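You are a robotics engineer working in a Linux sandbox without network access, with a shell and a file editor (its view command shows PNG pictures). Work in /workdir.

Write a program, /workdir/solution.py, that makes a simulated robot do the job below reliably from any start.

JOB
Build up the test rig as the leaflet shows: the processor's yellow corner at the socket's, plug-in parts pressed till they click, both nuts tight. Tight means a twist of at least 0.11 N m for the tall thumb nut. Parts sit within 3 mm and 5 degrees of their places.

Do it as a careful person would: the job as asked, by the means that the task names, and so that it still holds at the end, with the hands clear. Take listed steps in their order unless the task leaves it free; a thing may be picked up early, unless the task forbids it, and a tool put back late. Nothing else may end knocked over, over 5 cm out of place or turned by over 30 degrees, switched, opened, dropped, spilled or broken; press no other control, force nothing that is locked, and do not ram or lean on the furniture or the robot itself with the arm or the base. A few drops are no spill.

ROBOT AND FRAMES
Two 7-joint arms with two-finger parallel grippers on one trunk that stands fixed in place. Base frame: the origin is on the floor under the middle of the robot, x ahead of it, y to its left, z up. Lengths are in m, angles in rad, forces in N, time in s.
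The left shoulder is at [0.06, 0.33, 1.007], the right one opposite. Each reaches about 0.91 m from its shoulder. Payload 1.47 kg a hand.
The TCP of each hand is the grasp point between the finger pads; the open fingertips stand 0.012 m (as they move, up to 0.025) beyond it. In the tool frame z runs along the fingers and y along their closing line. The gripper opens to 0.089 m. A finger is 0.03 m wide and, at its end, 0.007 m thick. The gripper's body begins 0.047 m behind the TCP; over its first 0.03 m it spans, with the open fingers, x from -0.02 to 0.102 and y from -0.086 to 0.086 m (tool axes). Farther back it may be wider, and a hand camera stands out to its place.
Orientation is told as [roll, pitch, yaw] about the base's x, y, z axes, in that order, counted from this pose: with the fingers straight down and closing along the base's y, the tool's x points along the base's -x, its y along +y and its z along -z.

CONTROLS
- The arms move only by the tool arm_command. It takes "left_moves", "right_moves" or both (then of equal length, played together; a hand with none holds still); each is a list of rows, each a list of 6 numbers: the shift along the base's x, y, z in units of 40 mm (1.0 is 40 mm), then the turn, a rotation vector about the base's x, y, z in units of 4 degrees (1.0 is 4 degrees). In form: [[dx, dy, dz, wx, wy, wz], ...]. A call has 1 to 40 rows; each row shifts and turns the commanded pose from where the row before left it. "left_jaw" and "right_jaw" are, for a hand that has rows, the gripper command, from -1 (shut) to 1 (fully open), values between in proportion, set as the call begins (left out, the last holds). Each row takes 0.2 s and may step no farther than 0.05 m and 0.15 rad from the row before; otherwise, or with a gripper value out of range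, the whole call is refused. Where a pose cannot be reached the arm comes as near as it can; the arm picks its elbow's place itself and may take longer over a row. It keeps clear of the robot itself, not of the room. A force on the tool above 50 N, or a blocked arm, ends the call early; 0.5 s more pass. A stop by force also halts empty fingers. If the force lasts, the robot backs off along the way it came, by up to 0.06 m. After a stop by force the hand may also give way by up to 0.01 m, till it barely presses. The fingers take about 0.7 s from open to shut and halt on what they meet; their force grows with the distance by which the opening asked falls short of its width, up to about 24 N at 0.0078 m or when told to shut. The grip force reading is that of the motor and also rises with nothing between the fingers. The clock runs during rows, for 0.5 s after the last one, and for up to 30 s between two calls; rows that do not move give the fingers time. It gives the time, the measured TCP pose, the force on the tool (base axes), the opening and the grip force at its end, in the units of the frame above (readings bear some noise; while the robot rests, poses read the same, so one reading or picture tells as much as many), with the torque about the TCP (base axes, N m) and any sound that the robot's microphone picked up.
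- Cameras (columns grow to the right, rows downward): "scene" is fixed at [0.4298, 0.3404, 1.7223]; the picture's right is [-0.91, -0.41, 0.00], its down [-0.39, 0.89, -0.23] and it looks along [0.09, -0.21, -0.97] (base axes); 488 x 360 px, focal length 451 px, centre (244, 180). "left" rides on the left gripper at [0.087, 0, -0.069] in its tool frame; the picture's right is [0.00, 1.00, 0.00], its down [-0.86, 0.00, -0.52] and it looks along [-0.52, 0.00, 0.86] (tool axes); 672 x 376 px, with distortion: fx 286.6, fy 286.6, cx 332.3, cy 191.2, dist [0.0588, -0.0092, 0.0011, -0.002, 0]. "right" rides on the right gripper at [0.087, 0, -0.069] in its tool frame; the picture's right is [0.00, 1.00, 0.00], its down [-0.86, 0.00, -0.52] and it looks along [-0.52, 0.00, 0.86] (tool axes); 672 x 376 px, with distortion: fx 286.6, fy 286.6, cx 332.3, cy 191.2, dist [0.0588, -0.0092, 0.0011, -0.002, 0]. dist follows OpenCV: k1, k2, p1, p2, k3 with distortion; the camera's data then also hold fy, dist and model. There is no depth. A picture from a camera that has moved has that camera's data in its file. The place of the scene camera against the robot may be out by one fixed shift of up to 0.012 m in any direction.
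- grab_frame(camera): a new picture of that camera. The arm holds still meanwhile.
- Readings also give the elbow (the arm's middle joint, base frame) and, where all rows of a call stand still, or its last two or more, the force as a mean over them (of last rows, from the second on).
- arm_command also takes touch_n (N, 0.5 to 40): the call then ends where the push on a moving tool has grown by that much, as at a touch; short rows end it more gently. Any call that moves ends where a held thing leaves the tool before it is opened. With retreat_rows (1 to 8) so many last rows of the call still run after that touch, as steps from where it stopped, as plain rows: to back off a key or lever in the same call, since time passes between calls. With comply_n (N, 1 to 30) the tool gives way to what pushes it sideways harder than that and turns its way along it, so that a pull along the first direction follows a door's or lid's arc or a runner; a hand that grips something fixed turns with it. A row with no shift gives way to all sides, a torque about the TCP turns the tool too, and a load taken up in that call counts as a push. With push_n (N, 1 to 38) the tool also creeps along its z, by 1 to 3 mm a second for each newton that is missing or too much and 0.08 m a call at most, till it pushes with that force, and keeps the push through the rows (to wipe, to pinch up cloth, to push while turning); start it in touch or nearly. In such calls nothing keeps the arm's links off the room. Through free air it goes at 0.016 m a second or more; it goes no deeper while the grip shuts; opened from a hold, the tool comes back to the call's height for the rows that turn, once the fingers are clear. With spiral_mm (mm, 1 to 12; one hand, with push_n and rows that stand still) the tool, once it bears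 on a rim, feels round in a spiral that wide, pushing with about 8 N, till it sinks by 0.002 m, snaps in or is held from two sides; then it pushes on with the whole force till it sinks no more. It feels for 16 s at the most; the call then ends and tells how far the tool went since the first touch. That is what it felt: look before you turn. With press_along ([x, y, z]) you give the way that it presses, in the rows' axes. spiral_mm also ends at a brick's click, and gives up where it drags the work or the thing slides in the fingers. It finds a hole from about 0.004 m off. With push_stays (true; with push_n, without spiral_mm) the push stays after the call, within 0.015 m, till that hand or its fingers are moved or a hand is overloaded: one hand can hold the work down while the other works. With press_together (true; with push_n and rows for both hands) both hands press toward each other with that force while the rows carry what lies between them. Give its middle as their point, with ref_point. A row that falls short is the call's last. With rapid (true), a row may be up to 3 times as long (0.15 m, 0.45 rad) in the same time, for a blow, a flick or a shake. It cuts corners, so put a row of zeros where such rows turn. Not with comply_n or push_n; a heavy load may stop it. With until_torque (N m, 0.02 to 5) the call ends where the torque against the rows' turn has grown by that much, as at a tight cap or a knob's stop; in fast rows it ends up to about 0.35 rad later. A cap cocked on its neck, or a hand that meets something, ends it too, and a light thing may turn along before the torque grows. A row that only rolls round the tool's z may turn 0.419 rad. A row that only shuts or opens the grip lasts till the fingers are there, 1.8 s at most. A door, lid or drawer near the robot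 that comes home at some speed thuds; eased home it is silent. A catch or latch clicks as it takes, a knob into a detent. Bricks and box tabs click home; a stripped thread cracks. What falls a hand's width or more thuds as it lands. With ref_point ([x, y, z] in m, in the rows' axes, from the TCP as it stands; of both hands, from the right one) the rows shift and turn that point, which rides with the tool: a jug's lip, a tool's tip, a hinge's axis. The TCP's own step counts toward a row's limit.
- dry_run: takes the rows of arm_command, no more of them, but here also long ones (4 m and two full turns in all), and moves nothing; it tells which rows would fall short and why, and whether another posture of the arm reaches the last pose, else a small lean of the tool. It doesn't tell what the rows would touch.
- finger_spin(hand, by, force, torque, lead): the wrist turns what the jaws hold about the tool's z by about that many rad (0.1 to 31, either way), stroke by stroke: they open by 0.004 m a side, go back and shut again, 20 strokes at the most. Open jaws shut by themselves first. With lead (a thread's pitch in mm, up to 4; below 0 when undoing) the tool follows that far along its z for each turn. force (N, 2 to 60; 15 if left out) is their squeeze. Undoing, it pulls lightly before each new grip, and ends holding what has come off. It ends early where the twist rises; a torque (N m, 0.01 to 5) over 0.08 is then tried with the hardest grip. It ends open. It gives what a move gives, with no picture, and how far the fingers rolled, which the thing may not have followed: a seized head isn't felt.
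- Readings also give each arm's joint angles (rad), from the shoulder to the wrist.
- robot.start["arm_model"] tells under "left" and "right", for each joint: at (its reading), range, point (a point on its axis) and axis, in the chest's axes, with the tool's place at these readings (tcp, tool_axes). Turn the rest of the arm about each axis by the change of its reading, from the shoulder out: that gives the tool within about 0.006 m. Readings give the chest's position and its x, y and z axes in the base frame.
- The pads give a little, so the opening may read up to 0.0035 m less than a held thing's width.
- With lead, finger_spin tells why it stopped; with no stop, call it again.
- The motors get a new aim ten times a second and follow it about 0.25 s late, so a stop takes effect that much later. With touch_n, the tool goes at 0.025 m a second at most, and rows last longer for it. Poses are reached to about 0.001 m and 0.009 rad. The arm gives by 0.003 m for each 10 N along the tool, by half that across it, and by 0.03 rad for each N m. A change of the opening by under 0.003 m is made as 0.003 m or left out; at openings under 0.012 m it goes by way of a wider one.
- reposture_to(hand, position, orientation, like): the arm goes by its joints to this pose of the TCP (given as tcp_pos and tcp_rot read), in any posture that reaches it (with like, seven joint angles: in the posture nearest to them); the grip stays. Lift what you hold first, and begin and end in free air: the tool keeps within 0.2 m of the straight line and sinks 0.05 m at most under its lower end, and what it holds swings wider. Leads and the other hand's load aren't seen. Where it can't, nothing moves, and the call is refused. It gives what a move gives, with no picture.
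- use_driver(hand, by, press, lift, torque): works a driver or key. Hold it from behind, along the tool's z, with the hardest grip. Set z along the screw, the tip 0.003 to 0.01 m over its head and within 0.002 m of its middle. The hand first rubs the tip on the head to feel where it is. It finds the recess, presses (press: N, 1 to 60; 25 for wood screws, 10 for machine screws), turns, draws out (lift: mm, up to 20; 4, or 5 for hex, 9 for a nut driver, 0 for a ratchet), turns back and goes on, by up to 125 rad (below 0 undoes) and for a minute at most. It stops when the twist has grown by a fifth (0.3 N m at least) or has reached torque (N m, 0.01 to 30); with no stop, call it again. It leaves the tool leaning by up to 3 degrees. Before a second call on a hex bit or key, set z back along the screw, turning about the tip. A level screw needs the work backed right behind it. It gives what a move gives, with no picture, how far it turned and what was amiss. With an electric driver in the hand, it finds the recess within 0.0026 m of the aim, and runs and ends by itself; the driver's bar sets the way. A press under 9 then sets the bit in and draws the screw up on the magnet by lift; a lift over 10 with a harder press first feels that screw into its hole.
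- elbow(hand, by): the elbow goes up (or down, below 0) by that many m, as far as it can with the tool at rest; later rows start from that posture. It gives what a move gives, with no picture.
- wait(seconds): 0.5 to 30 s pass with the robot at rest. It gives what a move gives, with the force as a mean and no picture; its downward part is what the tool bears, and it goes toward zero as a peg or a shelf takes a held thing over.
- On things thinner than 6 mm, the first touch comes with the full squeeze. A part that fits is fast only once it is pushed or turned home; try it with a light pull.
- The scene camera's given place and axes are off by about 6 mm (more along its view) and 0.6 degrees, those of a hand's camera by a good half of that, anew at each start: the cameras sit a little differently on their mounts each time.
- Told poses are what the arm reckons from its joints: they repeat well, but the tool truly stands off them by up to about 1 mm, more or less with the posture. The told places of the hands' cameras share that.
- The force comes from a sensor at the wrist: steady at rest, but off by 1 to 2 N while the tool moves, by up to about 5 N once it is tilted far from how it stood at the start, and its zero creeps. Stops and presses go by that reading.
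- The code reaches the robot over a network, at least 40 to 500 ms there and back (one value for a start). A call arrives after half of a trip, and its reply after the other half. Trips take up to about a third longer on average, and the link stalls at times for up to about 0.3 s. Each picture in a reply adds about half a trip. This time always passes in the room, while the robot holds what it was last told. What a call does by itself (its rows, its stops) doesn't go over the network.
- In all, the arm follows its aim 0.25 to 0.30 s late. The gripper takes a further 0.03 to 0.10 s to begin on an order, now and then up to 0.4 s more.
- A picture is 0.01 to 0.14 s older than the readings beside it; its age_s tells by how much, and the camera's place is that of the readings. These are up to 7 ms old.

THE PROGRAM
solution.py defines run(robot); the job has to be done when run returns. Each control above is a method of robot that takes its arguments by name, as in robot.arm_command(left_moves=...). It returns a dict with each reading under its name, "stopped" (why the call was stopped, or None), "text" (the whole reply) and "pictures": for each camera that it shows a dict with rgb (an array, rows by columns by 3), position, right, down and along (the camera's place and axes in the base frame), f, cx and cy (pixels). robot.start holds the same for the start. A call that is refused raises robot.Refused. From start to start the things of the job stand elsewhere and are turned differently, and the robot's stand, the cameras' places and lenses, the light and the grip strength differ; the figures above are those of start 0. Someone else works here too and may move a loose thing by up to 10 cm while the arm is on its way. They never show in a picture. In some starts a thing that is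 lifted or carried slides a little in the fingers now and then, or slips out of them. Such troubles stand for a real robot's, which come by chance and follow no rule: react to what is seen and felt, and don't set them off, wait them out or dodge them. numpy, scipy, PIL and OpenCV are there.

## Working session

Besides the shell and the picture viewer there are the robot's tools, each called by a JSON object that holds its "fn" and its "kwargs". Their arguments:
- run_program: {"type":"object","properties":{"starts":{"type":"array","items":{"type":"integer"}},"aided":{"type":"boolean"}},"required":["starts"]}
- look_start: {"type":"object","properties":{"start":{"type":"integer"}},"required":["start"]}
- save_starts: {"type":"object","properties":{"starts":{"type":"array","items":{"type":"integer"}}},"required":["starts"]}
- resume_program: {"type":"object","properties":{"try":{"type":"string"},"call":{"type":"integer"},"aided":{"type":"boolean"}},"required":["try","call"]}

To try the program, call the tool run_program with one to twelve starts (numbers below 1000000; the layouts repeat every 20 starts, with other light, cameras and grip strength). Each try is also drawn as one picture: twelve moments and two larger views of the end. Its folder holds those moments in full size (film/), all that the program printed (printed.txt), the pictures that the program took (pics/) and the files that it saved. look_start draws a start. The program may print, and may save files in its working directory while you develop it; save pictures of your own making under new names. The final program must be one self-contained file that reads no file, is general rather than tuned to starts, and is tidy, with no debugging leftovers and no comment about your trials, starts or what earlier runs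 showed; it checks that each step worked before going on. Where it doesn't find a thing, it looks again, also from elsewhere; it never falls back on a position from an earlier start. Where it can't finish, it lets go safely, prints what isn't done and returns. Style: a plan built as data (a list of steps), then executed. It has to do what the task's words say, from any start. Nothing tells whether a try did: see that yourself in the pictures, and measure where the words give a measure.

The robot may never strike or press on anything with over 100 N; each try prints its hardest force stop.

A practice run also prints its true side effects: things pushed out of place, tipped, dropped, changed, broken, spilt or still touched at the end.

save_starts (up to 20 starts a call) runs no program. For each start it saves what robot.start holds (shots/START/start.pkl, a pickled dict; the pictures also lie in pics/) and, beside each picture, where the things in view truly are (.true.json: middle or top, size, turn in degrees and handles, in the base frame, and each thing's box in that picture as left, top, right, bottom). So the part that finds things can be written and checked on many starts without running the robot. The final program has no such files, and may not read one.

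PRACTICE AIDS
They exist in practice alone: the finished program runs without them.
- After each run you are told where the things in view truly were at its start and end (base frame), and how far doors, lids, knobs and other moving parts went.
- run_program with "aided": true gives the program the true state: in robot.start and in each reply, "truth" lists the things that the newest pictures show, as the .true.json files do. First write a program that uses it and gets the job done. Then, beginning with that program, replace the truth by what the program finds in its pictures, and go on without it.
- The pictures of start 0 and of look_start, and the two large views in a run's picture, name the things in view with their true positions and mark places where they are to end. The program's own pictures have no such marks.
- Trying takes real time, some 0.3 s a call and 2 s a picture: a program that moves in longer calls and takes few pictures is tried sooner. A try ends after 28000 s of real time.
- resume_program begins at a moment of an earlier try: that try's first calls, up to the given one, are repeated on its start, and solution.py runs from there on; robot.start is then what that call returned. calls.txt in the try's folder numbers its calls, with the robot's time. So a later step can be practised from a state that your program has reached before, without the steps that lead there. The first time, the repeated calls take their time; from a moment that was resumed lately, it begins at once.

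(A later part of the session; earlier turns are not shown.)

{"fn": "run_program", "kwargs": {"starts": [10,12,14,15,16,18,19,4,6,9,13,17], "aided": true}}

```text
start 10: the program ran to its end; ended at 259 s after 172 calls; force stops 0; side effects: none; picture: runs/010_start10/film.png
truly, at the start (base frame, m): test rig middle [0.549, -0.035, 0.76], turned -89.0 degrees; test processor middle [0.372, -0.196, 0.76], turned -86.0 degrees; processor cooler middle [0.481, -0.234, 0.752], turned 97.0 degrees; memory module middle [0.495, 0.177, 0.765], turned -180.0 degrees; memory module middle [0.537, 0.177, 0.765], turned -180.0 degrees; graphics card middle [0.629, 0.177, 0.783], turned -90.0 degrees; network card middle [0.577, 0.211, 0.778], turned -90.0 degrees; flash drive middle [0.582, 0.13, 0.788], turned -90.0 degrees; round beeper middle [0.395, 0.22, 0.758], turned -90.0 degrees; start module middle [0.395, 0.14, 0.759], turned -90.0 degrees; code display middle [0.443, 0.22, 0.765], turned -90.0 degrees; clock module middle [0.443, 0.14, 0.765], turned -90.0 degrees; square heat sink middle [0.563, -0.221, 0.747], turned -16.0 degrees; long heat sink middle [0.732, -0.26, 0.746], turned -79.0 degrees; tall thumb nut middle [0.356, -0.248, 0.764], turned 94.0 degrees; tall thumb nut middle [0.397, -0.282, 0.764], turned 94.0 degrees
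truly, at the end (base frame, m): test rig middle [0.549, -0.035, 0.76], turned -89.0 degrees; test processor middle [0.513, -0.024, 0.765], turned -89.0 degrees; processor cooler middle [0.513, -0.023, 0.779], turned -89.0 degrees; memory module middle [0.495, 0.177, 0.765], turned -180.0 degrees; memory module middle [0.537, 0.177, 0.765], turned -180.0 degrees; graphics card middle [0.629, 0.177, 0.783], turned -90.0 degrees; network card middle [0.577, 0.211, 0.778], turned -90.0 degrees; flash drive middle [0.582, 0.13, 0.788], turned -90.0 degrees; round beeper middle [0.395, 0.22, 0.758], turned -90.0 degrees; start module middle [0.395, 0.14, 0.759], turned -90.0 degrees; code display middle [0.443, 0.22, 0.765], turned -90.0 degrees; clock module middle [0.443, 0.14, 0.765], turned -90.0 degrees; square heat sink middle [0.604, -0.057, 0.767], turned 91.0 degrees; long heat sink middle [0.564, -0.023, 0.769], turned 91.0 degrees; tall thumb nut middle [0.352, -0.228, 0.756], turned 6.0 degrees; tall thumb nut middle [0.396, -0.281, 0.764], turned 94.0 degrees
first thumb nut: stopped in row 5 (right hand): the held thing left the tool; the commanded pose is now the measured one
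DROPPED [ 355.16 -248.59  865.05]
not done: first thumb nut
cpu 48

start 12: the program ran to its end; ended at 255 s after 152 calls; force stops 0; side effects: none; picture: runs/010_start12/film.png
truly, at the start (base frame, m): test rig middle [0.565, 0.015, 0.76], turned -90.0 degrees; test processor middle [0.433, -0.137, 0.76], turned -90.0 degrees; processor cooler middle [0.625, -0.185, 0.752], turned 137.0 degrees; memory module middle [0.506, 0.23, 0.765], turned -173.0 degrees; memory module middle [0.548, 0.235, 0.765], turned -173.0 degrees; graphics card middle [0.64, 0.246, 0.783], turned -83.0 degrees; network card middle [0.584, 0.273, 0.778], turned -83.0 degrees; flash drive middle [0.598, 0.193, 0.788], turned -83.0 degrees; round beeper middle [0.402, 0.262, 0.758], turned -83.0 degrees; start module middle [0.411, 0.182, 0.759], turned -83.0 degrees; code display middle [0.449, 0.267, 0.765], turned -83.0 degrees; clock module middle [0.459, 0.188, 0.765], turned -83.0 degrees; square heat sink middle [0.734, -0.026, 0.747], turned 148.0 degrees; long heat sink middle [0.521, -0.159, 0.746], turned 47.0 degrees; tall thumb nut middle [0.413, -0.188, 0.764], turned 90.0 degrees; tall thumb nut middle [0.451, -0.224, 0.764], turned 90.0 degrees
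truly, at the end (base frame, m): test rig middle [0.564, 0.014, 0.76], turned -90.0 degrees; test processor middle [0.529, 0.026, 0.765], turned -90.0 degrees; processor cooler middle [0.624, -0.186, 0.752], turned 138.0 degrees; memory module middle [0.506, 0.23, 0.765], turned -173.0 degrees; memory module middle [0.548, 0.235, 0.765], turned -173.0 degrees; graphics card middle [0.64, 0.246, 0.783], turned -83.0 degrees; network card middle [0.584, 0.273, 0.778], turned -83.0 degrees; flash drive middle [0.598, 0.193, 0.788], turned -83.0 degrees; round beeper middle [0.402, 0.262, 0.758], turned -83.0 degrees; start module middle [0.411, 0.182, 0.759], turned -83.0 degrees; code display middle [0.449, 0.267, 0.765], turned -83.0 degrees; clock module middle [0.459, 0.188, 0.765], turned -83.0 degrees; square heat sink middle [0.619, -0.008, 0.767], turned 180.0 degrees; long heat sink middle [0.579, 0.026, 0.769], turned 90.0 degrees; tall thumb nut middle [0.413, -0.188, 0.764], turned 90.0 degrees; tall thumb nut middle [0.451, -0.224, 0.764], turned 90.0 degrees
cooler: stopped in row 5 (right hand): the held thing left the tool; the commanded pose is now the measured one
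DROPPED [ 624.83 -185.76  848.09]
not done: cooler
cpu 43

start 14: the program ran to its end; ended at 991 s after 470 calls; force stops 0; side effects: none; picture: runs/010_start14/film.png
truly, at the start (base frame, m): test rig middle [0.563, -0.041, 0.76], turned -94.0 degrees; test processor middle [0.354, -0.126, 0.76], turned -89.0 degrees; processor cooler middle [0.485, -0.224, 0.752], turned -96.0 degrees; memory module middle [0.501, 0.187, 0.765], turned 174.0 degrees; memory module middle [0.543, 0.183, 0.765], turned 174.0 degrees; graphics card middle [0.635, 0.172, 0.783], turned -96.0 degrees; network card middle [0.587, 0.211, 0.778], turned -96.0 degrees; flash drive middle [0.582, 0.131, 0.788], turned -96.0 degrees; round beeper middle [0.407, 0.241, 0.758], turned -96.0 degrees; start module middle [0.398, 0.162, 0.759], turned -96.0 degrees; code display middle [0.454, 0.236, 0.765], turned -96.0 degrees; clock module middle [0.445, 0.156, 0.765], turned -96.0 degrees; square heat sink middle [0.379, -0.055, 0.747], turned 127.0 degrees; long heat sink middle [0.647, -0.262, 0.746], turned 110.0 degrees; tall thumb nut middle [0.335, -0.177, 0.764], turned 91.0 degrees; tall thumb nut middle [0.373, -0.213, 0.764], turned 91.0 degrees
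truly, at the end (base frame, m): test rig middle [0.562, -0.041, 0.76], turned -94.0 degrees; processor cooler middle [0.527, -0.027, 0.779], turned -93.0 degrees; memory module middle [0.527, -0.123, 0.778], turned -94.0 degrees; memory module middle [0.528, -0.101, 0.778], turned -94.0 degrees; graphics card middle [0.657, -0.035, 0.796], turned -94.0 degrees; network card middle [0.62, 0.005, 0.791], turned -94.0 degrees; flash drive middle [0.624, -0.118, 0.801], turned -94.0 degrees; round beeper middle [0.471, 0.037, 0.771], turned -94.0 degrees; start module middle [0.469, 0.003, 0.772], turned -95.0 degrees; code display middle [0.465, -0.032, 0.778], turned -94.0 degrees; clock module middle [0.463, -0.071, 0.778], turned -94.0 degrees; square heat sink middle [0.616, -0.067, 0.767], turned -94.0 degrees; long heat sink middle [0.578, -0.03, 0.769], turned -93.0 degrees; tall thumb nut middle [0.53, 0.015, 0.787], turned -131.0 degrees; tall thumb nut middle [0.524, -0.069, 0.787], turned -23.0 degrees; cooler fan middle [0.527, -0.027, 0.794], turned 86.0 degrees
cpu 115

start 15: the program ran to its end; ended at 1101 s after 488 calls; force stops 0; side effects: none; picture: runs/010_start15/film.png
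truly, at the start (base frame, m): test rig middle [0.565, 0.015, 0.76], turned -90.0 degrees; test processor middle [0.438, -0.156, 0.76], turned -91.0 degrees; processor cooler middle [0.546, -0.172, 0.752], turned 59.0 degrees; memory module middle [0.503, 0.238, 0.765], turned 178.0 degrees; memory module middle [0.545, 0.236, 0.765], turned 178.0 degrees; graphics card middle [0.637, 0.232, 0.783], turned -92.0 degrees; network card middle [0.586, 0.268, 0.778], turned -92.0 degrees; flash drive middle [0.588, 0.187, 0.788], turned -92.0 degrees; round beeper middle [0.405, 0.285, 0.758], turned -92.0 degrees; start module middle [0.401, 0.205, 0.759], turned -92.0 degrees; code display middle [0.453, 0.283, 0.765], turned -92.0 degrees; clock module middle [0.45, 0.203, 0.765], turned -92.0 degrees; square heat sink middle [0.769, -0.202, 0.747], turned 161.0 degrees; long heat sink middle [0.701, -0.175, 0.746], turned -24.0 degrees; tall thumb nut middle [0.417, -0.207, 0.764], turned 89.0 degrees; tall thumb nut middle [0.454, -0.244, 0.764], turned 89.0 degrees
truly, at the end (base frame, m): test rig middle [0.565, 0.015, 0.76], turned -90.0 degrees; processor cooler middle [0.529, 0.028, 0.779], turned 90.0 degrees; memory module middle [0.535, -0.069, 0.778], turned -90.0 degrees; memory module middle [0.535, -0.047, 0.778], turned -90.0 degrees; graphics card middle [0.659, 0.027, 0.796], turned -90.0 degrees; network card middle [0.62, 0.065, 0.791], turned -90.0 degrees; flash drive middle [0.631, -0.058, 0.801], turned -90.0 degrees; round beeper middle [0.469, 0.087, 0.771], turned -89.0 degrees; start module middle [0.469, 0.053, 0.772], turned -90.0 degrees; code display middle [0.467, 0.018, 0.778], turned -90.0 degrees; clock module middle [0.467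, -0.021, 0.778], turned -91.0 degrees; square heat sink middle [0.62, -0.007, 0.767], turned -90.0 degrees; long heat sink middle [0.58, 0.027, 0.769], turned 90.0 degrees; tall thumb nut middle [0.529, 0.069, 0.787], turned -24.0 degrees; tall thumb nut middle [0.529, -0.015, 0.787], turned -27.0 degrees; cooler fan middle [0.529, 0.028, 0.794], turned 90.0 degrees
cpu 113

start 16: the program ran to its end; ended at 969 s after 484 calls; force stops 0; side effects: none; picture: runs/010_start16/film.png
truly, at the start (base frame, m): test rig middle [0.616, 0.07, 0.76], turned -88.0 degrees; test processor middle [0.476, -0.089, 0.76], turned -87.0 degrees; processor cooler middle [0.566, -0.112, 0.752], turned -89.0 degrees; memory module middle [0.548, 0.284, 0.765], turned 177.0 degrees; memory module middle [0.59, 0.282, 0.765], turned 177.0 degrees; graphics card middle [0.682, 0.276, 0.783], turned -93.0 degrees; network card middle [0.632, 0.313, 0.778], turned -93.0 degrees; flash drive middle [0.632, 0.232, 0.788], turned -93.0 degrees; round beeper middle [0.451, 0.333, 0.758], turned -93.0 degrees; start module middle [0.446, 0.253, 0.759], turned -93.0 degrees; code display middle [0.498, 0.33, 0.765], turned -93.0 degrees; clock module middle [0.494, 0.25, 0.765], turned -93.0 degrees; square heat sink middle [0.746, -0.148, 0.747], turned 75.0 degrees; long heat sink middle [0.64, -0.171, 0.746], turned -113.0 degrees; tall thumb nut middle [0.458, -0.141, 0.764], turned 93.0 degrees; tall thumb nut middle [0.498, -0.175, 0.764], turned 93.0 degrees
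truly, at the end (base frame, m): test rig middle [0.615, 0.07, 0.76], turned -88.0 degrees; processor cooler middle [0.579, 0.081, 0.779], turned -88.0 degrees; memory module middle [0.588, -0.015, 0.778], turned -88.0 degrees; memory module middle [0.587, 0.007, 0.778], turned -88.0 degrees; graphics card middle [0.709, 0.086, 0.796], turned -88.0 degrees; network card middle [0.669, 0.122, 0.791], turned -88.0 degrees; flash drive middle [0.684, 0.0, 0.801], turned -88.0 degrees; round beeper middle [0.517, 0.139, 0.771], turned -88.0 degrees; start module middle [0.518, 0.105, 0.772], turned -89.0 degrees; code display middle [0.517, 0.07, 0.778], turned -88.0 degrees; clock module middle [0.519, 0.031, 0.779], turned -89.0 degrees; square heat sink middle [0.671, 0.05, 0.767], turned 92.0 degrees; long heat sink middle [0.63, 0.083, 0.769], turned -88.0 degrees; tall thumb nut middle [0.577, 0.123, 0.787], turned 104.0 degrees; tall thumb nut middle [0.58, 0.039, 0.787], turned 163.0 degrees; cooler fan middle [0.579, 0.081, 0.794], turned 2.0 degrees
cpu 107

start 18: the program ran to its end; ended at 212 s after 105 calls; force stops 0; side effects: rig power sink is still touched; picture: runs/010_start18/film.png
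truly, at the start (base frame, m): test rig middle [0.449, 0.071, 0.76], turned -91.0 degrees; test processor middle [0.335, -0.097, 0.76], turned -94.0 degrees; processor cooler middle [0.474, -0.139, 0.752], turned -13.0 degrees; memory module middle [0.436, 0.29, 0.765], turned 179.0 degrees; memory module middle [0.478, 0.289, 0.765], turned 179.0 degrees; graphics card middle [0.571, 0.288, 0.783], turned -91.0 degrees; network card middle [0.519, 0.322, 0.778], turned -91.0 degrees; flash drive middle [0.522, 0.241, 0.788], turned -91.0 degrees; start module middle [0.336, 0.255, 0.759], turned -91.0 degrees; code display middle [0.385, 0.334, 0.765], turned -91.0 degrees; clock module middle [0.384, 0.254, 0.765], turned -91.0 degrees; square heat sink middle [0.625, -0.031, 0.747], turned 69.0 degrees; long heat sink middle [0.638, 0.041, 0.746], turned 113.0 degrees; tall thumb nut middle [0.312, -0.146, 0.764], turned 86.0 degrees; tall thumb nut middle [0.347, -0.185, 0.764], turned 86.0 degrees; cooler fan middle [0.585, -0.156, 0.746], turned 173.0 degrees
truly, at the end (base frame, m): test rig middle [0.449, 0.071, 0.76], turned -91.0 degrees; test processor middle [0.335, -0.097, 0.76], turned -94.0 degrees; processor cooler middle [0.458, -0.091, 0.752], turned -17.0 degrees; memory module middle [0.436, 0.29, 0.765], turned 179.0 degrees; memory module middle [0.478, 0.289, 0.765], turned 179.0 degrees; graphics card middle [0.571, 0.288, 0.783], turned -91.0 degrees; network card middle [0.519, 0.322, 0.778], turned -91.0 degrees; flash drive middle [0.522, 0.241, 0.788], turned -91.0 degrees; round beeper middle [0.337, 0.335, 0.758], turned -91.0 degrees; start module middle [0.336, 0.255, 0.759], turned -91.0 degrees; code display middle [0.385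, 0.334, 0.765], turned -91.0 degrees; clock module middle [0.384, 0.254, 0.765], turned -91.0 degrees; square heat sink middle [0.625, -0.031, 0.747], turned 69.0 degrees; long heat sink middle [0.419, 0.058, 1.013], turned -67.0 degrees; tall thumb nut middle [0.312, -0.146, 0.764], turned 86.0 degrees; tall thumb nut middle [0.347, -0.185, 0.764], turned 86.0 degrees
long heat sink: the place on the table is not free
long heat sink: the place on the table is not free
long heat sink: the place on the table is not free
long heat sink: the place on the table is not free
long heat sink: the place on the table is not free
long heat sink: the place on the table is not free
long heat sink: the place on the table is not free
not done: long heat sink
cpu 40

start 19: the program ran to its end; ended at 1177 s after 493 calls; force stops 0; side effects: none; picture: runs/010_start19/film.png
truly, at the start (base frame, m): test rig middle [0.495, 0.069, 0.76], turned -91.0 degrees; test processor middle [0.389, -0.096, 0.76], turned -96.0 degrees; processor cooler middle [0.481, -0.143, 0.752], turned -87.0 degrees; memory module middle [0.449, 0.29, 0.765], turned -176.0 degrees; memory module middle [0.491, 0.294, 0.765], turned -176.0 degrees; graphics card middle [0.584, 0.301, 0.783], turned -86.0 degrees; network card middle [0.529, 0.33, 0.778], turned -86.0 degrees; flash drive middle [0.54, 0.25, 0.788], turned -86.0 degrees; start module middle [0.352, 0.246, 0.759], turned -86.0 degrees; code display middle [0.394, 0.329, 0.765], turned -86.0 degrees; clock module middle [0.401, 0.25, 0.765], turned -86.0 degrees; square heat sink middle [0.561, -0.195, 0.747], turned 180.0 degrees; long heat sink middle [0.679, -0.105, 0.746], turned -36.0 degrees; tall thumb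 nut middle [0.364, -0.144, 0.764], turned 84.0 degrees; tall thumb nut middle [0.398, -0.184, 0.764], turned 84.0 degrees; cooler fan middle [0.587, -0.136, 0.746], turned -98.0 degrees
truly, at the end (base frame, m): test rig middle [0.495, 0.069, 0.76], turned -91.0 degrees; processor cooler middle [0.459, 0.082, 0.779], turned -91.0 degrees; memory module middle [0.464, -0.014, 0.778], turned -91.0 degrees; memory module middle [0.464, 0.008, 0.778], turned -91.0 degrees; graphics card middle [0.59, 0.079, 0.796], turned -91.0 degrees; network card middle [0.551, 0.118, 0.791], turned -91.0 degrees; flash drive middle [0.56, -0.005, 0.801], turned -92.0 degrees; round beeper middle [0.4, 0.143, 0.771], turned -91.0 degrees; start module middle [0.4, 0.109, 0.771], turned -92.0 degrees; code display middle [0.397, 0.074, 0.778], turned -91.0 degrees; clock module middle [0.397, 0.035, 0.778], turned -91.0 degrees; square heat sink middle [0.55, 0.046, 0.767], turned 89.0 degrees; long heat sink middle [0.51, 0.081, 0.769], turned -91.0 degrees; tall thumb nut middle [0.46, 0.124, 0.787], turned 114.0 degrees; tall thumb nut middle [0.459, 0.04, 0.787], turned -110.0 degrees; cooler fan middle [0.459, 0.082, 0.794], turned -91.0 degrees
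cpu 120

start 4: the program ran to its end; ended at 189 s after 101 calls; force stops 0; side effects: none; picture: runs/010_start4/film.png
truly, at the start (base frame, m): test rig middle [0.597, 0.076, 0.76], turned -89.0 degrees; test processor middle [0.505, -0.103, 0.76], turned -87.0 degrees; processor cooler middle [0.653, -0.112, 0.752], turned 114.0 degrees; memory module middle [0.63, 0.301, 0.765], turned -179.0 degrees; memory module middle [0.672, 0.302, 0.765], turned -179.0 degrees; graphics card middle [0.764, 0.304, 0.783], turned -89.0 degrees; network card middle [0.711, 0.336, 0.778], turned -89.0 degrees; flash drive middle [0.718, 0.256, 0.788], turned -89.0 degrees; round beeper middle [0.529, 0.342, 0.758], turned -89.0 degrees; start module middle [0.53, 0.262, 0.759], turned -89.0 degrees; code display middle [0.577, 0.343, 0.765], turned -89.0 degrees; clock module middle [0.579, 0.263, 0.765], turned -89.0 degrees; square heat sink middle [0.811, -0.179, 0.747], turned -59.0 degrees; long heat sink middle [0.784, 0.124, 0.746], turned -164.0 degrees; tall thumb nut middle [0.488, -0.155, 0.764], turned 93.0 degrees; tall thumb nut middle [0.528, -0.189, 0.764], turned 93.0 degrees
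truly, at the end (base frame, m): test rig middle [0.597, 0.076, 0.76], turned -89.0 degrees; test processor middle [0.505, -0.103, 0.76], turned -87.0 degrees; processor cooler middle [0.653, -0.112, 0.752], turned 114.0 degrees; memory module middle [0.63, 0.301, 0.765], turned -179.0 degrees; memory module middle [0.672, 0.302, 0.765], turned -179.0 degrees; graphics card middle [0.764, 0.304, 0.783], turned -89.0 degrees; network card middle [0.711, 0.336, 0.778], turned -89.0 degrees; flash drive middle [0.718, 0.256, 0.788], turned -89.0 degrees; round beeper middle [0.529, 0.342, 0.758], turned -89.0 degrees; start module middle [0.53, 0.262, 0.759], turned -89.0 degrees; code display middle [0.577, 0.343, 0.765], turned -89.0 degrees; clock module middle [0.579, 0.263, 0.765], turned -89.0 degrees; square heat sink middle [0.811, -0.179, 0.747], turned -59.0 degrees; long heat sink middle [0.605, 0.079, 0.772], turned -100.0 degrees; tall thumb nut middle [0.488, -0.155, 0.764], turned 93.0 degrees; tall thumb nut middle [0.528, -0.189, 0.764], turned 93.0 degrees
long heat sink: stopped (left hand): the held thing left the tool; the commanded pose is now the measured one
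DROPPED [607.74  82.59 859.4 ]
not done: long heat sink
cpu 36

start 6: the program ran to its end; ended at 1238 s after 506 calls; force stops 0; side effects: none; picture: runs/010_start6/film.png
truly, at the start (base frame, m): test rig middle [0.6, -0.083, 0.76], turned -89.0 degrees; test processor middle [0.42, -0.196, 0.76], turned -88.0 degrees; processor cooler middle [0.52, -0.292, 0.752], turned -98.0 degrees; memory module middle [0.581, 0.143, 0.765], turned 179.0 degrees; memory module middle [0.623, 0.142, 0.765], turned 179.0 degrees; graphics card middle [0.715, 0.14, 0.783], turned -91.0 degrees; network card middle [0.664, 0.174, 0.778], turned -91.0 degrees; flash drive middle [0.667, 0.094, 0.788], turned -91.0 degrees; round beeper middle [0.482, 0.188, 0.758], turned -91.0 degrees; start module middle [0.48, 0.108, 0.759], turned -91.0 degrees; code display middle [0.53, 0.187, 0.765], turned -91.0 degrees; clock module middle [0.528, 0.107, 0.765], turned -91.0 degrees; square heat sink middle [0.729, -0.315, 0.747], turned -70.0 degrees; long heat sink middle [0.732, -0.259, 0.746], turned 153.0 degrees; tall thumb nut middle [0.402, -0.248, 0.764], turned 92.0 degrees; tall thumb nut middle [0.441, -0.282, 0.764], turned 92.0 degrees
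truly, at the end (base frame, m): test rig middle [0.6, -0.083, 0.76], turned -89.0 degrees; processor cooler middle [0.564, -0.072, 0.779], turned 91.0 degrees; memory module middle [0.571, -0.167, 0.778], turned -89.0 degrees; memory module middle [0.571, -0.145, 0.778], turned -89.0 degrees; graphics card middle [0.695, -0.069, 0.796], turned -89.0 degrees; network card middle [0.654, -0.032, 0.791], turned -90.0 degrees; flash drive middle [0.665, 0.094, 0.788], turned -91.0 degrees; round beeper middle [0.503, -0.012, 0.771], turned -89.0 degrees; start module middle [0.503, -0.046, 0.771], turned -89.0 degrees; code display middle [0.502, -0.081, 0.778], turned -89.0 degrees; clock module middle [0.503, -0.12, 0.778], turned -89.0 degrees; square heat sink middle [0.656, -0.104, 0.767], turned 1.0 degrees; long heat sink middle [0.615, -0.071, 0.769], turned -89.0 degrees; tall thumb nut middle [0.563, -0.029, 0.787], turned -109.0 degrees; tall thumb nut middle [0.565, -0.113, 0.787], turned 107.0 degrees; cooler fan middle [0.564, -0.072, 0.794], turned 91.0 degrees
processor: the processor did not come up as planned
flash drive: the flash drive is not in its place
not done: flash drive
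cpu 121

start 9: the program ran to its end; ended at 1120 s after 482 calls; force stops 0; side effects: none; picture: runs/010_start9/film.png
truly, at the start (base frame, m): test rig middle [0.417, 0.07, 0.76], turned -91.0 degrees; test processor middle [0.283, -0.087, 0.76], turned -90.0 degrees; processor cooler middle [0.392, -0.155, 0.752], turned -93.0 degrees; memory module middle [0.43, 0.286, 0.765], turned -177.0 degrees; memory module middle [0.472, 0.288, 0.765], turned -177.0 degrees; graphics card middle [0.564, 0.293, 0.783], turned -87.0 degrees; network card middle [0.51, 0.324, 0.778], turned -87.0 degrees; flash drive middle [0.519, 0.244, 0.788], turned -87.0 degrees; round beeper middle [0.328, 0.324, 0.758], turned -87.0 degrees; start module middle [0.332, 0.244, 0.759], turned -87.0 degrees; code display middle [0.375, 0.326, 0.765], turned -87.0 degrees; clock module middle [0.38, 0.246, 0.765], turned -87.0 degrees; square heat sink middle [0.258, 0.045, 0.747], turned 30.0 degrees; long heat sink middle [0.365, -0.071, 0.746], turned 16.0 degrees; tall thumb nut middle [0.263, -0.138, 0.764], turned 90.0 degrees; tall thumb nut middle [0.301, -0.174, 0.764], turned 90.0 degrees
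truly, at the end (base frame, m): test rig middle [0.417, 0.07, 0.76], turned -91.0 degrees; processor cooler middle [0.382, 0.083, 0.779], turned -90.0 degrees; memory module middle [0.386, -0.014, 0.778], turned -91.0 degrees; memory module middle [0.387, 0.008, 0.778], turned -91.0 degrees; graphics card middle [0.512, 0.081, 0.796], turned -91.0 degrees; network card middle [0.473, 0.119, 0.791], turned -91.0 degrees; flash drive middle [0.482, -0.004, 0.801], turned -91.0 degrees; round beeper middle [0.322, 0.143, 0.771], turned -91.0 degrees; start module middle [0.322, 0.109, 0.771], turned -91.0 degrees; code display middle [0.32, 0.074, 0.778], turned -91.0 degrees; clock module middle [0.319, 0.035, 0.778], turned -91.0 degrees; square heat sink middle [0.472, 0.047, 0.767], turned 89.0 degrees; long heat sink middle [0.432, 0.082, 0.769], turned 89.0 degrees; tall thumb nut middle [0.382, 0.124, 0.787], turned 19.0 degrees; tall thumb nut middle [0.381, 0.04, 0.787], turned 110.0 degrees; cooler fan middle [0.382, 0.083, 0.794], turned -91.0 degrees
cpu 114

start 13: the program ran to its end; ended at 756 s after 313 calls; force stops 0; side effects: none; picture: runs/010_start13/film.png
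truly, at the start (base frame, m): test rig middle [0.515, 0.115, 0.76], turned -90.0 degrees; test processor middle [0.428, -0.059, 0.76], turned -94.0 degrees; processor cooler middle [0.344, 0.059, 0.752], turned 102.0 degrees; memory module middle [0.512, 0.339, 0.765], turned 176.0 degrees; memory module middle [0.554, 0.335, 0.765], turned 176.0 degrees; graphics card middle [0.646, 0.328, 0.783], turned -94.0 degrees; network card middle [0.596, 0.366, 0.778], turned -94.0 degrees; flash drive middle [0.595, 0.285, 0.788], turned -94.0 degrees; round beeper middle [0.415, 0.389, 0.758], turned -94.0 degrees; start module middle [0.409, 0.309, 0.759], turned -94.0 degrees; code display middle [0.463, 0.385, 0.765], turned -94.0 degrees; clock module middle [0.457, 0.306, 0.765], turned -94.0 degrees; square heat sink middle [0.583, -0.155, 0.747], turned -151.0 degrees; long heat sink middle [0.683, -0.046, 0.746], turned -152.0 degrees; tall thumb nut middle [0.405, -0.108, 0.764], turned 86.0 degrees; tall thumb nut middle [0.44, -0.147, 0.764], turned 86.0 degrees
truly, at the end (base frame, m): test rig middle [0.514, 0.116, 0.76], turned -90.0 degrees; processor cooler middle [0.478, 0.127, 0.779], turned -90.0 degrees; memory module middle [0.514, 0.289, 0.757], turned 175.0 degrees; memory module middle [0.484, 0.054, 0.778], turned -90.0 degrees; graphics card middle [0.646, 0.329, 0.783], turned -94.0 degrees; network card middle [0.596, 0.366, 0.778], turned -94.0 degrees; flash drive middle [0.594, 0.285, 0.788], turned -94.0 degrees; round beeper middle [0.415, 0.389, 0.758], turned -94.0 degrees; start module middle [0.409, 0.309, 0.759], turned -94.0 degrees; code display middle [0.463, 0.385, 0.765], turned -94.0 degrees; clock module middle [0.457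, 0.306, 0.765], turned -94.0 degrees; square heat sink middle [0.569, 0.094, 0.767], turned -180.0 degrees; long heat sink middle [0.529, 0.128, 0.769], turned -90.0 degrees; tall thumb nut middle [0.477, 0.17, 0.787], turned -115.0 degrees; tall thumb nut middle [0.478, 0.086, 0.787], turned -153.0 degrees; cooler fan middle [0.478, 0.127, 0.794], turned -180.0 degrees
fan: the fan is not where it was
second memory module: stopped (left hand): the held thing left the tool; the commanded pose is now the measured one
DROPPED [525.17 256.57 868.35]
not done: second memory module
cpu 73

start 17: the program ran to its end; ended at 977 s after 456 calls; force stops 0; side effects: none; picture: runs/010_start17/film.png
truly, at the start (base frame, m): test rig middle [0.633, 0.016, 0.76], turned -91.0 degrees; test processor middle [0.482, -0.15, 0.76], turned -101.0 degrees; processor cooler middle [0.597, -0.161, 0.752], turned -90.0 degrees; memory module middle [0.607, 0.233, 0.765], turned -179.0 degrees; memory module middle [0.649, 0.233, 0.765], turned -179.0 degrees; graphics card middle [0.742, 0.235, 0.783], turned -89.0 degrees; network card middle [0.689, 0.268, 0.778], turned -89.0 degrees; flash drive middle [0.695, 0.187, 0.788], turned -89.0 degrees; round beeper middle [0.507, 0.274, 0.758], turned -89.0 degrees; start module middle [0.508, 0.194, 0.759], turned -89.0 degrees; code display middle [0.555, 0.275, 0.765], turned -89.0 degrees; clock module middle [0.556, 0.195, 0.765], turned -89.0 degrees; square heat sink middle [0.855, -0.245, 0.747], turned -107.0 degrees; long heat sink middle [0.778, -0.148, 0.746], turned -145.0 degrees; tall thumb nut middle [0.452, -0.196, 0.764], turned 79.0 degrees; tall thumb nut middle [0.483, -0.238,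 0.764], turned 79.0 degrees
truly, at the end (base frame, m): test rig middle [0.633, 0.015, 0.76], turned -91.0 degrees; processor cooler middle [0.597, 0.028, 0.779], turned -91.0 degrees; memory module middle [0.601, -0.068, 0.778], turned -91.0 degrees; memory module middle [0.602, -0.046, 0.778], turned -91.0 degrees; graphics card middle [0.727, 0.026, 0.796], turned -91.0 degrees; network card middle [0.689, 0.064, 0.791], turned -91.0 degrees; flash drive middle [0.693, 0.187, 0.788], turned -89.0 degrees; round beeper middle [0.538, 0.089, 0.771], turned -91.0 degrees; start module middle [0.537, 0.055, 0.772], turned -92.0 degrees; code display middle [0.535, 0.02, 0.778], turned -91.0 degrees; clock module middle [0.535, -0.019, 0.778], turned -90.0 degrees; square heat sink middle [0.687, -0.007, 0.767], turned -91.0 degrees; long heat sink middle [0.648, 0.027, 0.769], turned -91.0 degrees; tall thumb nut middle [0.598, 0.07, 0.787], turned -69.0 degrees; tall thumb nut middle [0.596, -0.014, 0.787], turned -125.0 degrees; cooler fan middle [0.597, 0.028, 0.794], turned -1.0 degrees
flash drive: the flash drive is not in its place
not done: flash drive
cpu 111
```

```bash
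cd /workdir && ls && wc -l src/*.py dev/tail.py && cat mk.sh sm.sh tr.sh && cat src/a_geom.py src/b_arm.py
```

```text
__pycache__
dev
mk.sh
pics
runs
shots
sm.sh
solution.py
src
src_v8
start0
tab.py
tr.sh
v
  101 src/a_geom.py
  195 src/b_arm.py
   87 src/c_shapes.py
  115 src/d_models.py
  191 src/e_vision.py
   88 src/f_search.py
   63 src/g_plan.py
  170 src/h_grasp.py
  224 src/i_bench.py
  191 src/j_work.py
   87 dev/tail.py
 1512 total
#!/bin/bash
# usage: mk.sh [until] [state.pkl] | mk.sh final
cd /workdir
if [ "$1" = final ]; then cat src/*.py > solution.py; else
( cat src/*.py; sed "s#@UNTIL@#${1:-99}#; s#@STATE@#$2#" dev/tail.py ) > solution.py; fi
python -m py_compile solution.py && wc -l solution.py
#!/bin/bash
# compact per-step summary: heights at touch / after pressing, plus troubles
for r in "$@"; do echo -n "$r: "; ./tr.sh $r 0 99 '====|!!!!|\* (touch|pressed|tight|wiggled)|thud|crack' 140 | sed -E 's/==== ([0-9]+) .*/|\1/; s/\* touch ([-0-9.]+) .*/t\1/; s/\* pressed ([-0-9.]+) .*/p\1/; s/\* tight /n/; s/.*(heard: [a-z, ]*).*/\1/; s/!!!! cpu.*//; s/; the comm.*//; s/([0-9]\.[0-9])[0-9]/\1/g' | tr '\n' ' ' | sed 's/  */ /g'; echo; done
#!/bin/bash
# tr.sh run from to [grep]
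sed -n "/==== $2 /,/==== $3 /p" /workdir/runs/$1/trace.txt | sed -E 's/ (left|right) joints allow[^|]*//; s/np.float64//g; s/ +/ /g; s/\[ /[/g; s/ [0-9.]+s$//; s/the force on the tool changed.*/TOUCH/' | grep -E "${4:-.}" | cut -c1-${5:-200}
"""Builds up the test rig of the leaflet with two arms and their hand cameras.

Lengths are in mm and poses are 4 x 4 matrices; metres appear only in calls to the robot.
"""
from dataclasses import dataclass, field

import cv2
import numpy as np
from scipy.optimize import least_squares
from scipy.spatial.transform import Rotation

# ---------------------------------------------------------------- geometry

DEG = np.pi / 180
UP = np.array([0.0, 0.0, 1.0])
TABLE_Z = 740.0


class Trouble(Exception):
    """A step did not go as it should."""


def rotation(vector):
    return cv2.Rodrigues(np.asarray(vector, float))[0]


def rotation_vector(matrix):
    return Rotation.from_matrix(matrix[:3, :3]).as_rotvec()


def frame(place=(0, 0, 0), axes=np.eye(3)):
    pose = np.eye(4)
    pose[:3, :3], pose[:3, 3] = axes, place
    return pose


def at(x=0.0, y=0.0, z=0.0, yaw=0.0):
    return frame((x, y, z), rotation(UP * yaw * DEG))


def turned(x=0.0, y=0.0, z=0.0):
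    return frame(axes=rotation(np.array([x, y, z]) * DEG))


def twist(six):
    return frame(six[:3], rotation(six[3:6]))


def untwist(pose):
    return np.r_[pose[:3, 3], rotation_vector(pose)]


def inverse(pose):
    return np.linalg.inv(pose)


def apply(pose, points):
    return np.asarray(points, float) @ pose[:3, :3].T + pose[:3, 3]


def shifted(pose, by):
    return frame(pose[:3, 3] + by, pose[:3, :3])


def raised(pose, height):
    return shifted(pose, UP * height)


def gap(pose, goal):
    """Shift and turn, in base axes, that lead from one pose to another."""
    return goal[:3, 3] - pose[:3, 3], rotation_vector(goal[:3, :3] @ pose[:3, :3].T)


def length(vector):
    return float(np.linalg.norm(vector))


def heading(pose):
    return np.arctan2(pose[1, 0], pose[0, 0]) / DEG


def angle_between(pose, other):
    return length(gap(pose, other)[1]) / DEG


def wrap(angle, period=2 * np.pi):
    return (angle + period / 2) % period - period / 2


FINGERS_DOWN = frame(axes=np.diag([-1.0, 1.0, -1.0]))


def tool_pose(place, yaw=0.0, lean=0.0):
    """Fingers down; a lean about the closing line lifts the camera's side."""
    return at(*place, yaw=yaw) @ FINGERS_DOWN @ turned(y=lean)


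def lean_of(tool):
    return np.arctan2(tool[2, 0], -tool[2, 2]) / DEG


# ---------------------------------------------------------------- arms

CAMERA_MOUNT = frame((87, 0, -69), np.array([[0, 1, 0], [-0.8563, 0, -0.5165], [-0.5165, 0, 0.8563]]).T)
FULL_OPENING = 88.9
STILL = [0.0] * 6


class Kinematics:
    """Elbow-up postures of one arm, from the joint model that the robot gives."""

    def __init__(self, model, chest):
        self.zero = np.array(model["at"])
        self.limits = np.array(model["range"])
        self.points = apply(chest, np.array(model["point"]) * 1000)
        self.axes = np.array(model["axis"]) @ chest[:3, :3].T
        self.axes /= np.linalg.norm(self.axes, axis=1, keepdims=True)
        self.tool = chest @ frame(np.array(model["tcp"]) * 1000,
                                  Rotation.from_matrix(np.array(model["tool_axes"]).T).as_matrix())
        self.shoulder = self.points[0]
        self.mirror = np.sign(self.axes[0, 2])

    def forward(self, angles):
        """The tool's pose and the joints' points and axes."""
        chain, points, axes = np.eye(4), [], []
        for point, axis, change in zip(self.points, self.axes, angles - self.zero):
            points.append(apply(chain, point))
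            axes.append(chain[:3, :3] @ axis)
            turn = rotation(axis * change)
            chain = chain @ frame(point - turn @ point, turn)
        return chain @ self.tool, np.array(points), np.array(axes)

    def posture(self, goal):
        """Joint angles for a tool pose, or None if it is out of comfortable reach."""
        wrist = apply(goal, (0, 0, -247)) - self.shoulder
        if length(wrist) > 730 or wrist[0] < 130:
            return None
        bearing = np.arctan2(wrist[1], wrist[0])
        roll = bearing - np.arctan2(-goal[0, 1], goal[1, 1]) - np.pi
        angles = np.array([self.mirror * bearing, 0.2, 0, 1.7, 0, 1.3, wrap(self.mirror * roll)])
        free = [0, 1, 3, 4, 5, 6]
        for _ in range(30):
            pose, points, axes = self.forward(angles)
            shift, turn = gap(pose, goal)
            error = np.r_[shift / 300, turn]
            if length(error) < 1e-3:
                angles[6] = wrap(angles[6])
                return angles if self.margin(angles) > 0 else None
            jacobian = np.c_[np.cross(axes, pose[:3, 3] - points) / 300, axes][free].T
            step = jacobian.T @ np.linalg.solve(jacobian @ jacobian.T + 1e-3 * np.eye(6), error)
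            angles[free] += step / max(1, np.abs(step).max() / 0.5)
        return None

    def margin(self, angles):
        """How far, in rad, a posture is from a joint's end and from a straight elbow."""
        room = np.minimum(angles - self.limits[:, 0], self.limits[:, 1] - angles)
        return min(np.delete(room, 3).min() - 0.15, room[3] - 0.06, angles[3] - 0.72)


def rows_between(pose, goal, step):
    shift, turn = gap(pose, goal)
    count = int(np.ceil(max(length(shift) / step, length(turn) / 0.12, 1)))
    return [list(np.r_[shift / 40, turn / (4 * DEG)] / count)] * count


class Arm:
    def __init__(self, link, side):
        start = link.robot.start
        chest = frame(np.array(start["chest position"]) * 1000, np.array(start["chest axes"]).T)
        self.link, self.side = link, side
        self.kinematics = Kinematics(start["arm_model"][side], chest)
        self.outward = 1 if side == "left" else -1
        self.parking = tool_pose((330, 480 * self.outward, 1000), -90 * self.outward)
        self.mount, self.balance, self.aim = CAMERA_MOUNT, np.ones(3), self.pose

    def reading(self, name):
        return np.array(self.link.reply[f"{self.side}_{name}"], float)

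    @property
    def pose(self):
        turn = Rotation.from_euler("xyz", self.reading("tcp_rot")).as_matrix()
        return frame(self.reading("tcp_pos") * 1000, turn) @ FINGERS_DOWN

    @property
    def opening(self):
        return float(self.reading("width")) * 1000

    def look(self):
        picture = self.link.robot.grab_frame(camera=self.side)["pictures"][self.side]
        return View(picture, self.pose, self.opening, self.mount, self.balance)

    def even_out(self, view, places, percentile):
        """Sets the camera's gains so that the table, at places that are mostly bare, looks neutral."""
        pixels = view.project(places[None])
        gains = TABLE_GREY / np.percentile(view.sample(pixels)[view.shows(pixels)], percentile, axis=0)
        self.balance = self.balance * gains
        view.image *= np.float32(gains)

    def rows_to(self, goal, step):
        """Rows from the motors' aim, which is reckoned from earlier rows and drawn toward the readings."""
        shift, turn = gap(self.aim, self.pose)
        pull = 0.3 if length(shift) < 2.5 and length(turn) < DEG else 1
        return rows_between(frame(self.aim[:3, 3] + pull * shift, rotation(pull * turn) @ self.aim[:3, :3]), goal, step)

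    def command(self, rows, **options):
        """Plays rows; returns why they were stopped, or None."""
        return self.link.call("arm_command", **{f"{self.side}_moves": rows}, **options)["stopped"]

    def is_at(self, goal):
        return length(gap(self.pose, goal)[0]) < 4 and angle_between(self.pose, goal) < 2

    def move(self, goal, step=25.0):
        """A straight move through free air."""
        for _ in range(2):
            stopped = self.command(self.rows_to(goal, step) + [STILL])
            self.aim = self.pose if stopped else goal
            if stopped:
                raise Trouble(stopped)
            if self.is_at(goal):
                return
        raise Trouble(f"the {self.side} arm fell short")

    def settle(self, goal, tip):
        """Repeats a short move till a point that rides with the tool is over its goal."""
        for _ in range(4):
            if length((apply(goal, tip) - apply(self.pose, tip)) * (1, 1, 0.3)) < 0.45:
                return
            self.move(goal, 10)

    def feel(self, goal, force=3.0, step=5.0):
        """A slow move down that ends at a touch; returns how far it stayed over the goal."""
        stopped = self.command(self.rows_to(goal, step), touch_n=force)
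        short = self.pose[2, 3] - goal[2, 3]
        self.aim = raised(goal, short if stopped else 0)
        return short

    def push(self, force, rows=(STILL,) * 8, **options):
        """Presses down, aiming a little at the shoulder because the arm gives outward."""
        inward = (self.kinematics.shoulder - self.pose[:3, 3]) * (1, 1, 0)
        way = 0.3 * inward / length(inward) - UP
        self.command(list(rows), push_n=force, press_along=list(way / length(way)), **options)
        self.aim = self.pose

    def wiggle(self):
        """Works the tool to and fro along its pads under a light push."""
        along = self.pose[:3, 0] * 0.5 / 40
        self.push(5, [[*along * way, 0, 0, 0.08 * turn] for way, turn in zip(
            np.repeat([1, -1, 1], [5, 10, 5]), np.tile(np.repeat([1, -1, 1], [1, 2, 1]), 5) * 3)])

    def swing_to(self, goal):
        """A move by the joints into the elbow-up posture, or by rows along that way."""
        angles = self.kinematics.posture(goal)
        if angles is None:
            raise Trouble(f"a pose is out of the {self.side} arm's reach")
        told = Rotation.from_matrix((goal @ FINGERS_DOWN)[:3, :3]).as_euler("xyz")
        try:
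            stopped = self.link.call("reposture_to", hand=self.side, position=list(goal[:3, 3] / 1000),
                                     orientation=list(told), like=list(angles))["stopped"]
        except Trouble:
            way = [self.kinematics.forward(between)[0] for between in np.linspace(self.reading("joint angles"), angles, 4)]
            for pose in way[1:-1]:
                self.move(raised(pose, max(0, goal[2, 3] - pose[2, 3])))
            stopped = None
        self.aim = self.pose
        if stopped:
            raise Trouble(stopped)
        if not self.is_at(goal):
            self.move(goal)

    def sag(self, goal):
        """How far a swing to the goal would sink under its lower end."""
        start, end = self.reading("joint angles"), self.kinematics.posture(goal)
        if end is None:
            return 0.0
        heights = [self.kinematics.forward(angles)[0][2, 3] for angles in np.linspace(start, end, 7)]
        return min(heights[0], heights[-1]) - min(heights)

    def grip(self, opening):
        self.command([STILL], **{f"{self.side}_jaw": float(np.clip(2 * opening / FULL_OPENING - 1, -1, 1))})


class Link:
    """The robot and its newest readings."""

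    def __init__(self, robot):
        self.robot, self.reply, self.clicks = robot, robot.start, 0

    def call(self, control, **arguments):
        try:
            self.reply = getattr(self.robot, control)(**arguments)
        except self.robot.Refused as refusal:
            raise Trouble(f"{control} was refused: {refusal}") from None
        self.clicks += any(line.startswith("heard") and "snap" in line for line in self.reply["text"].splitlines())
        return self.reply
```

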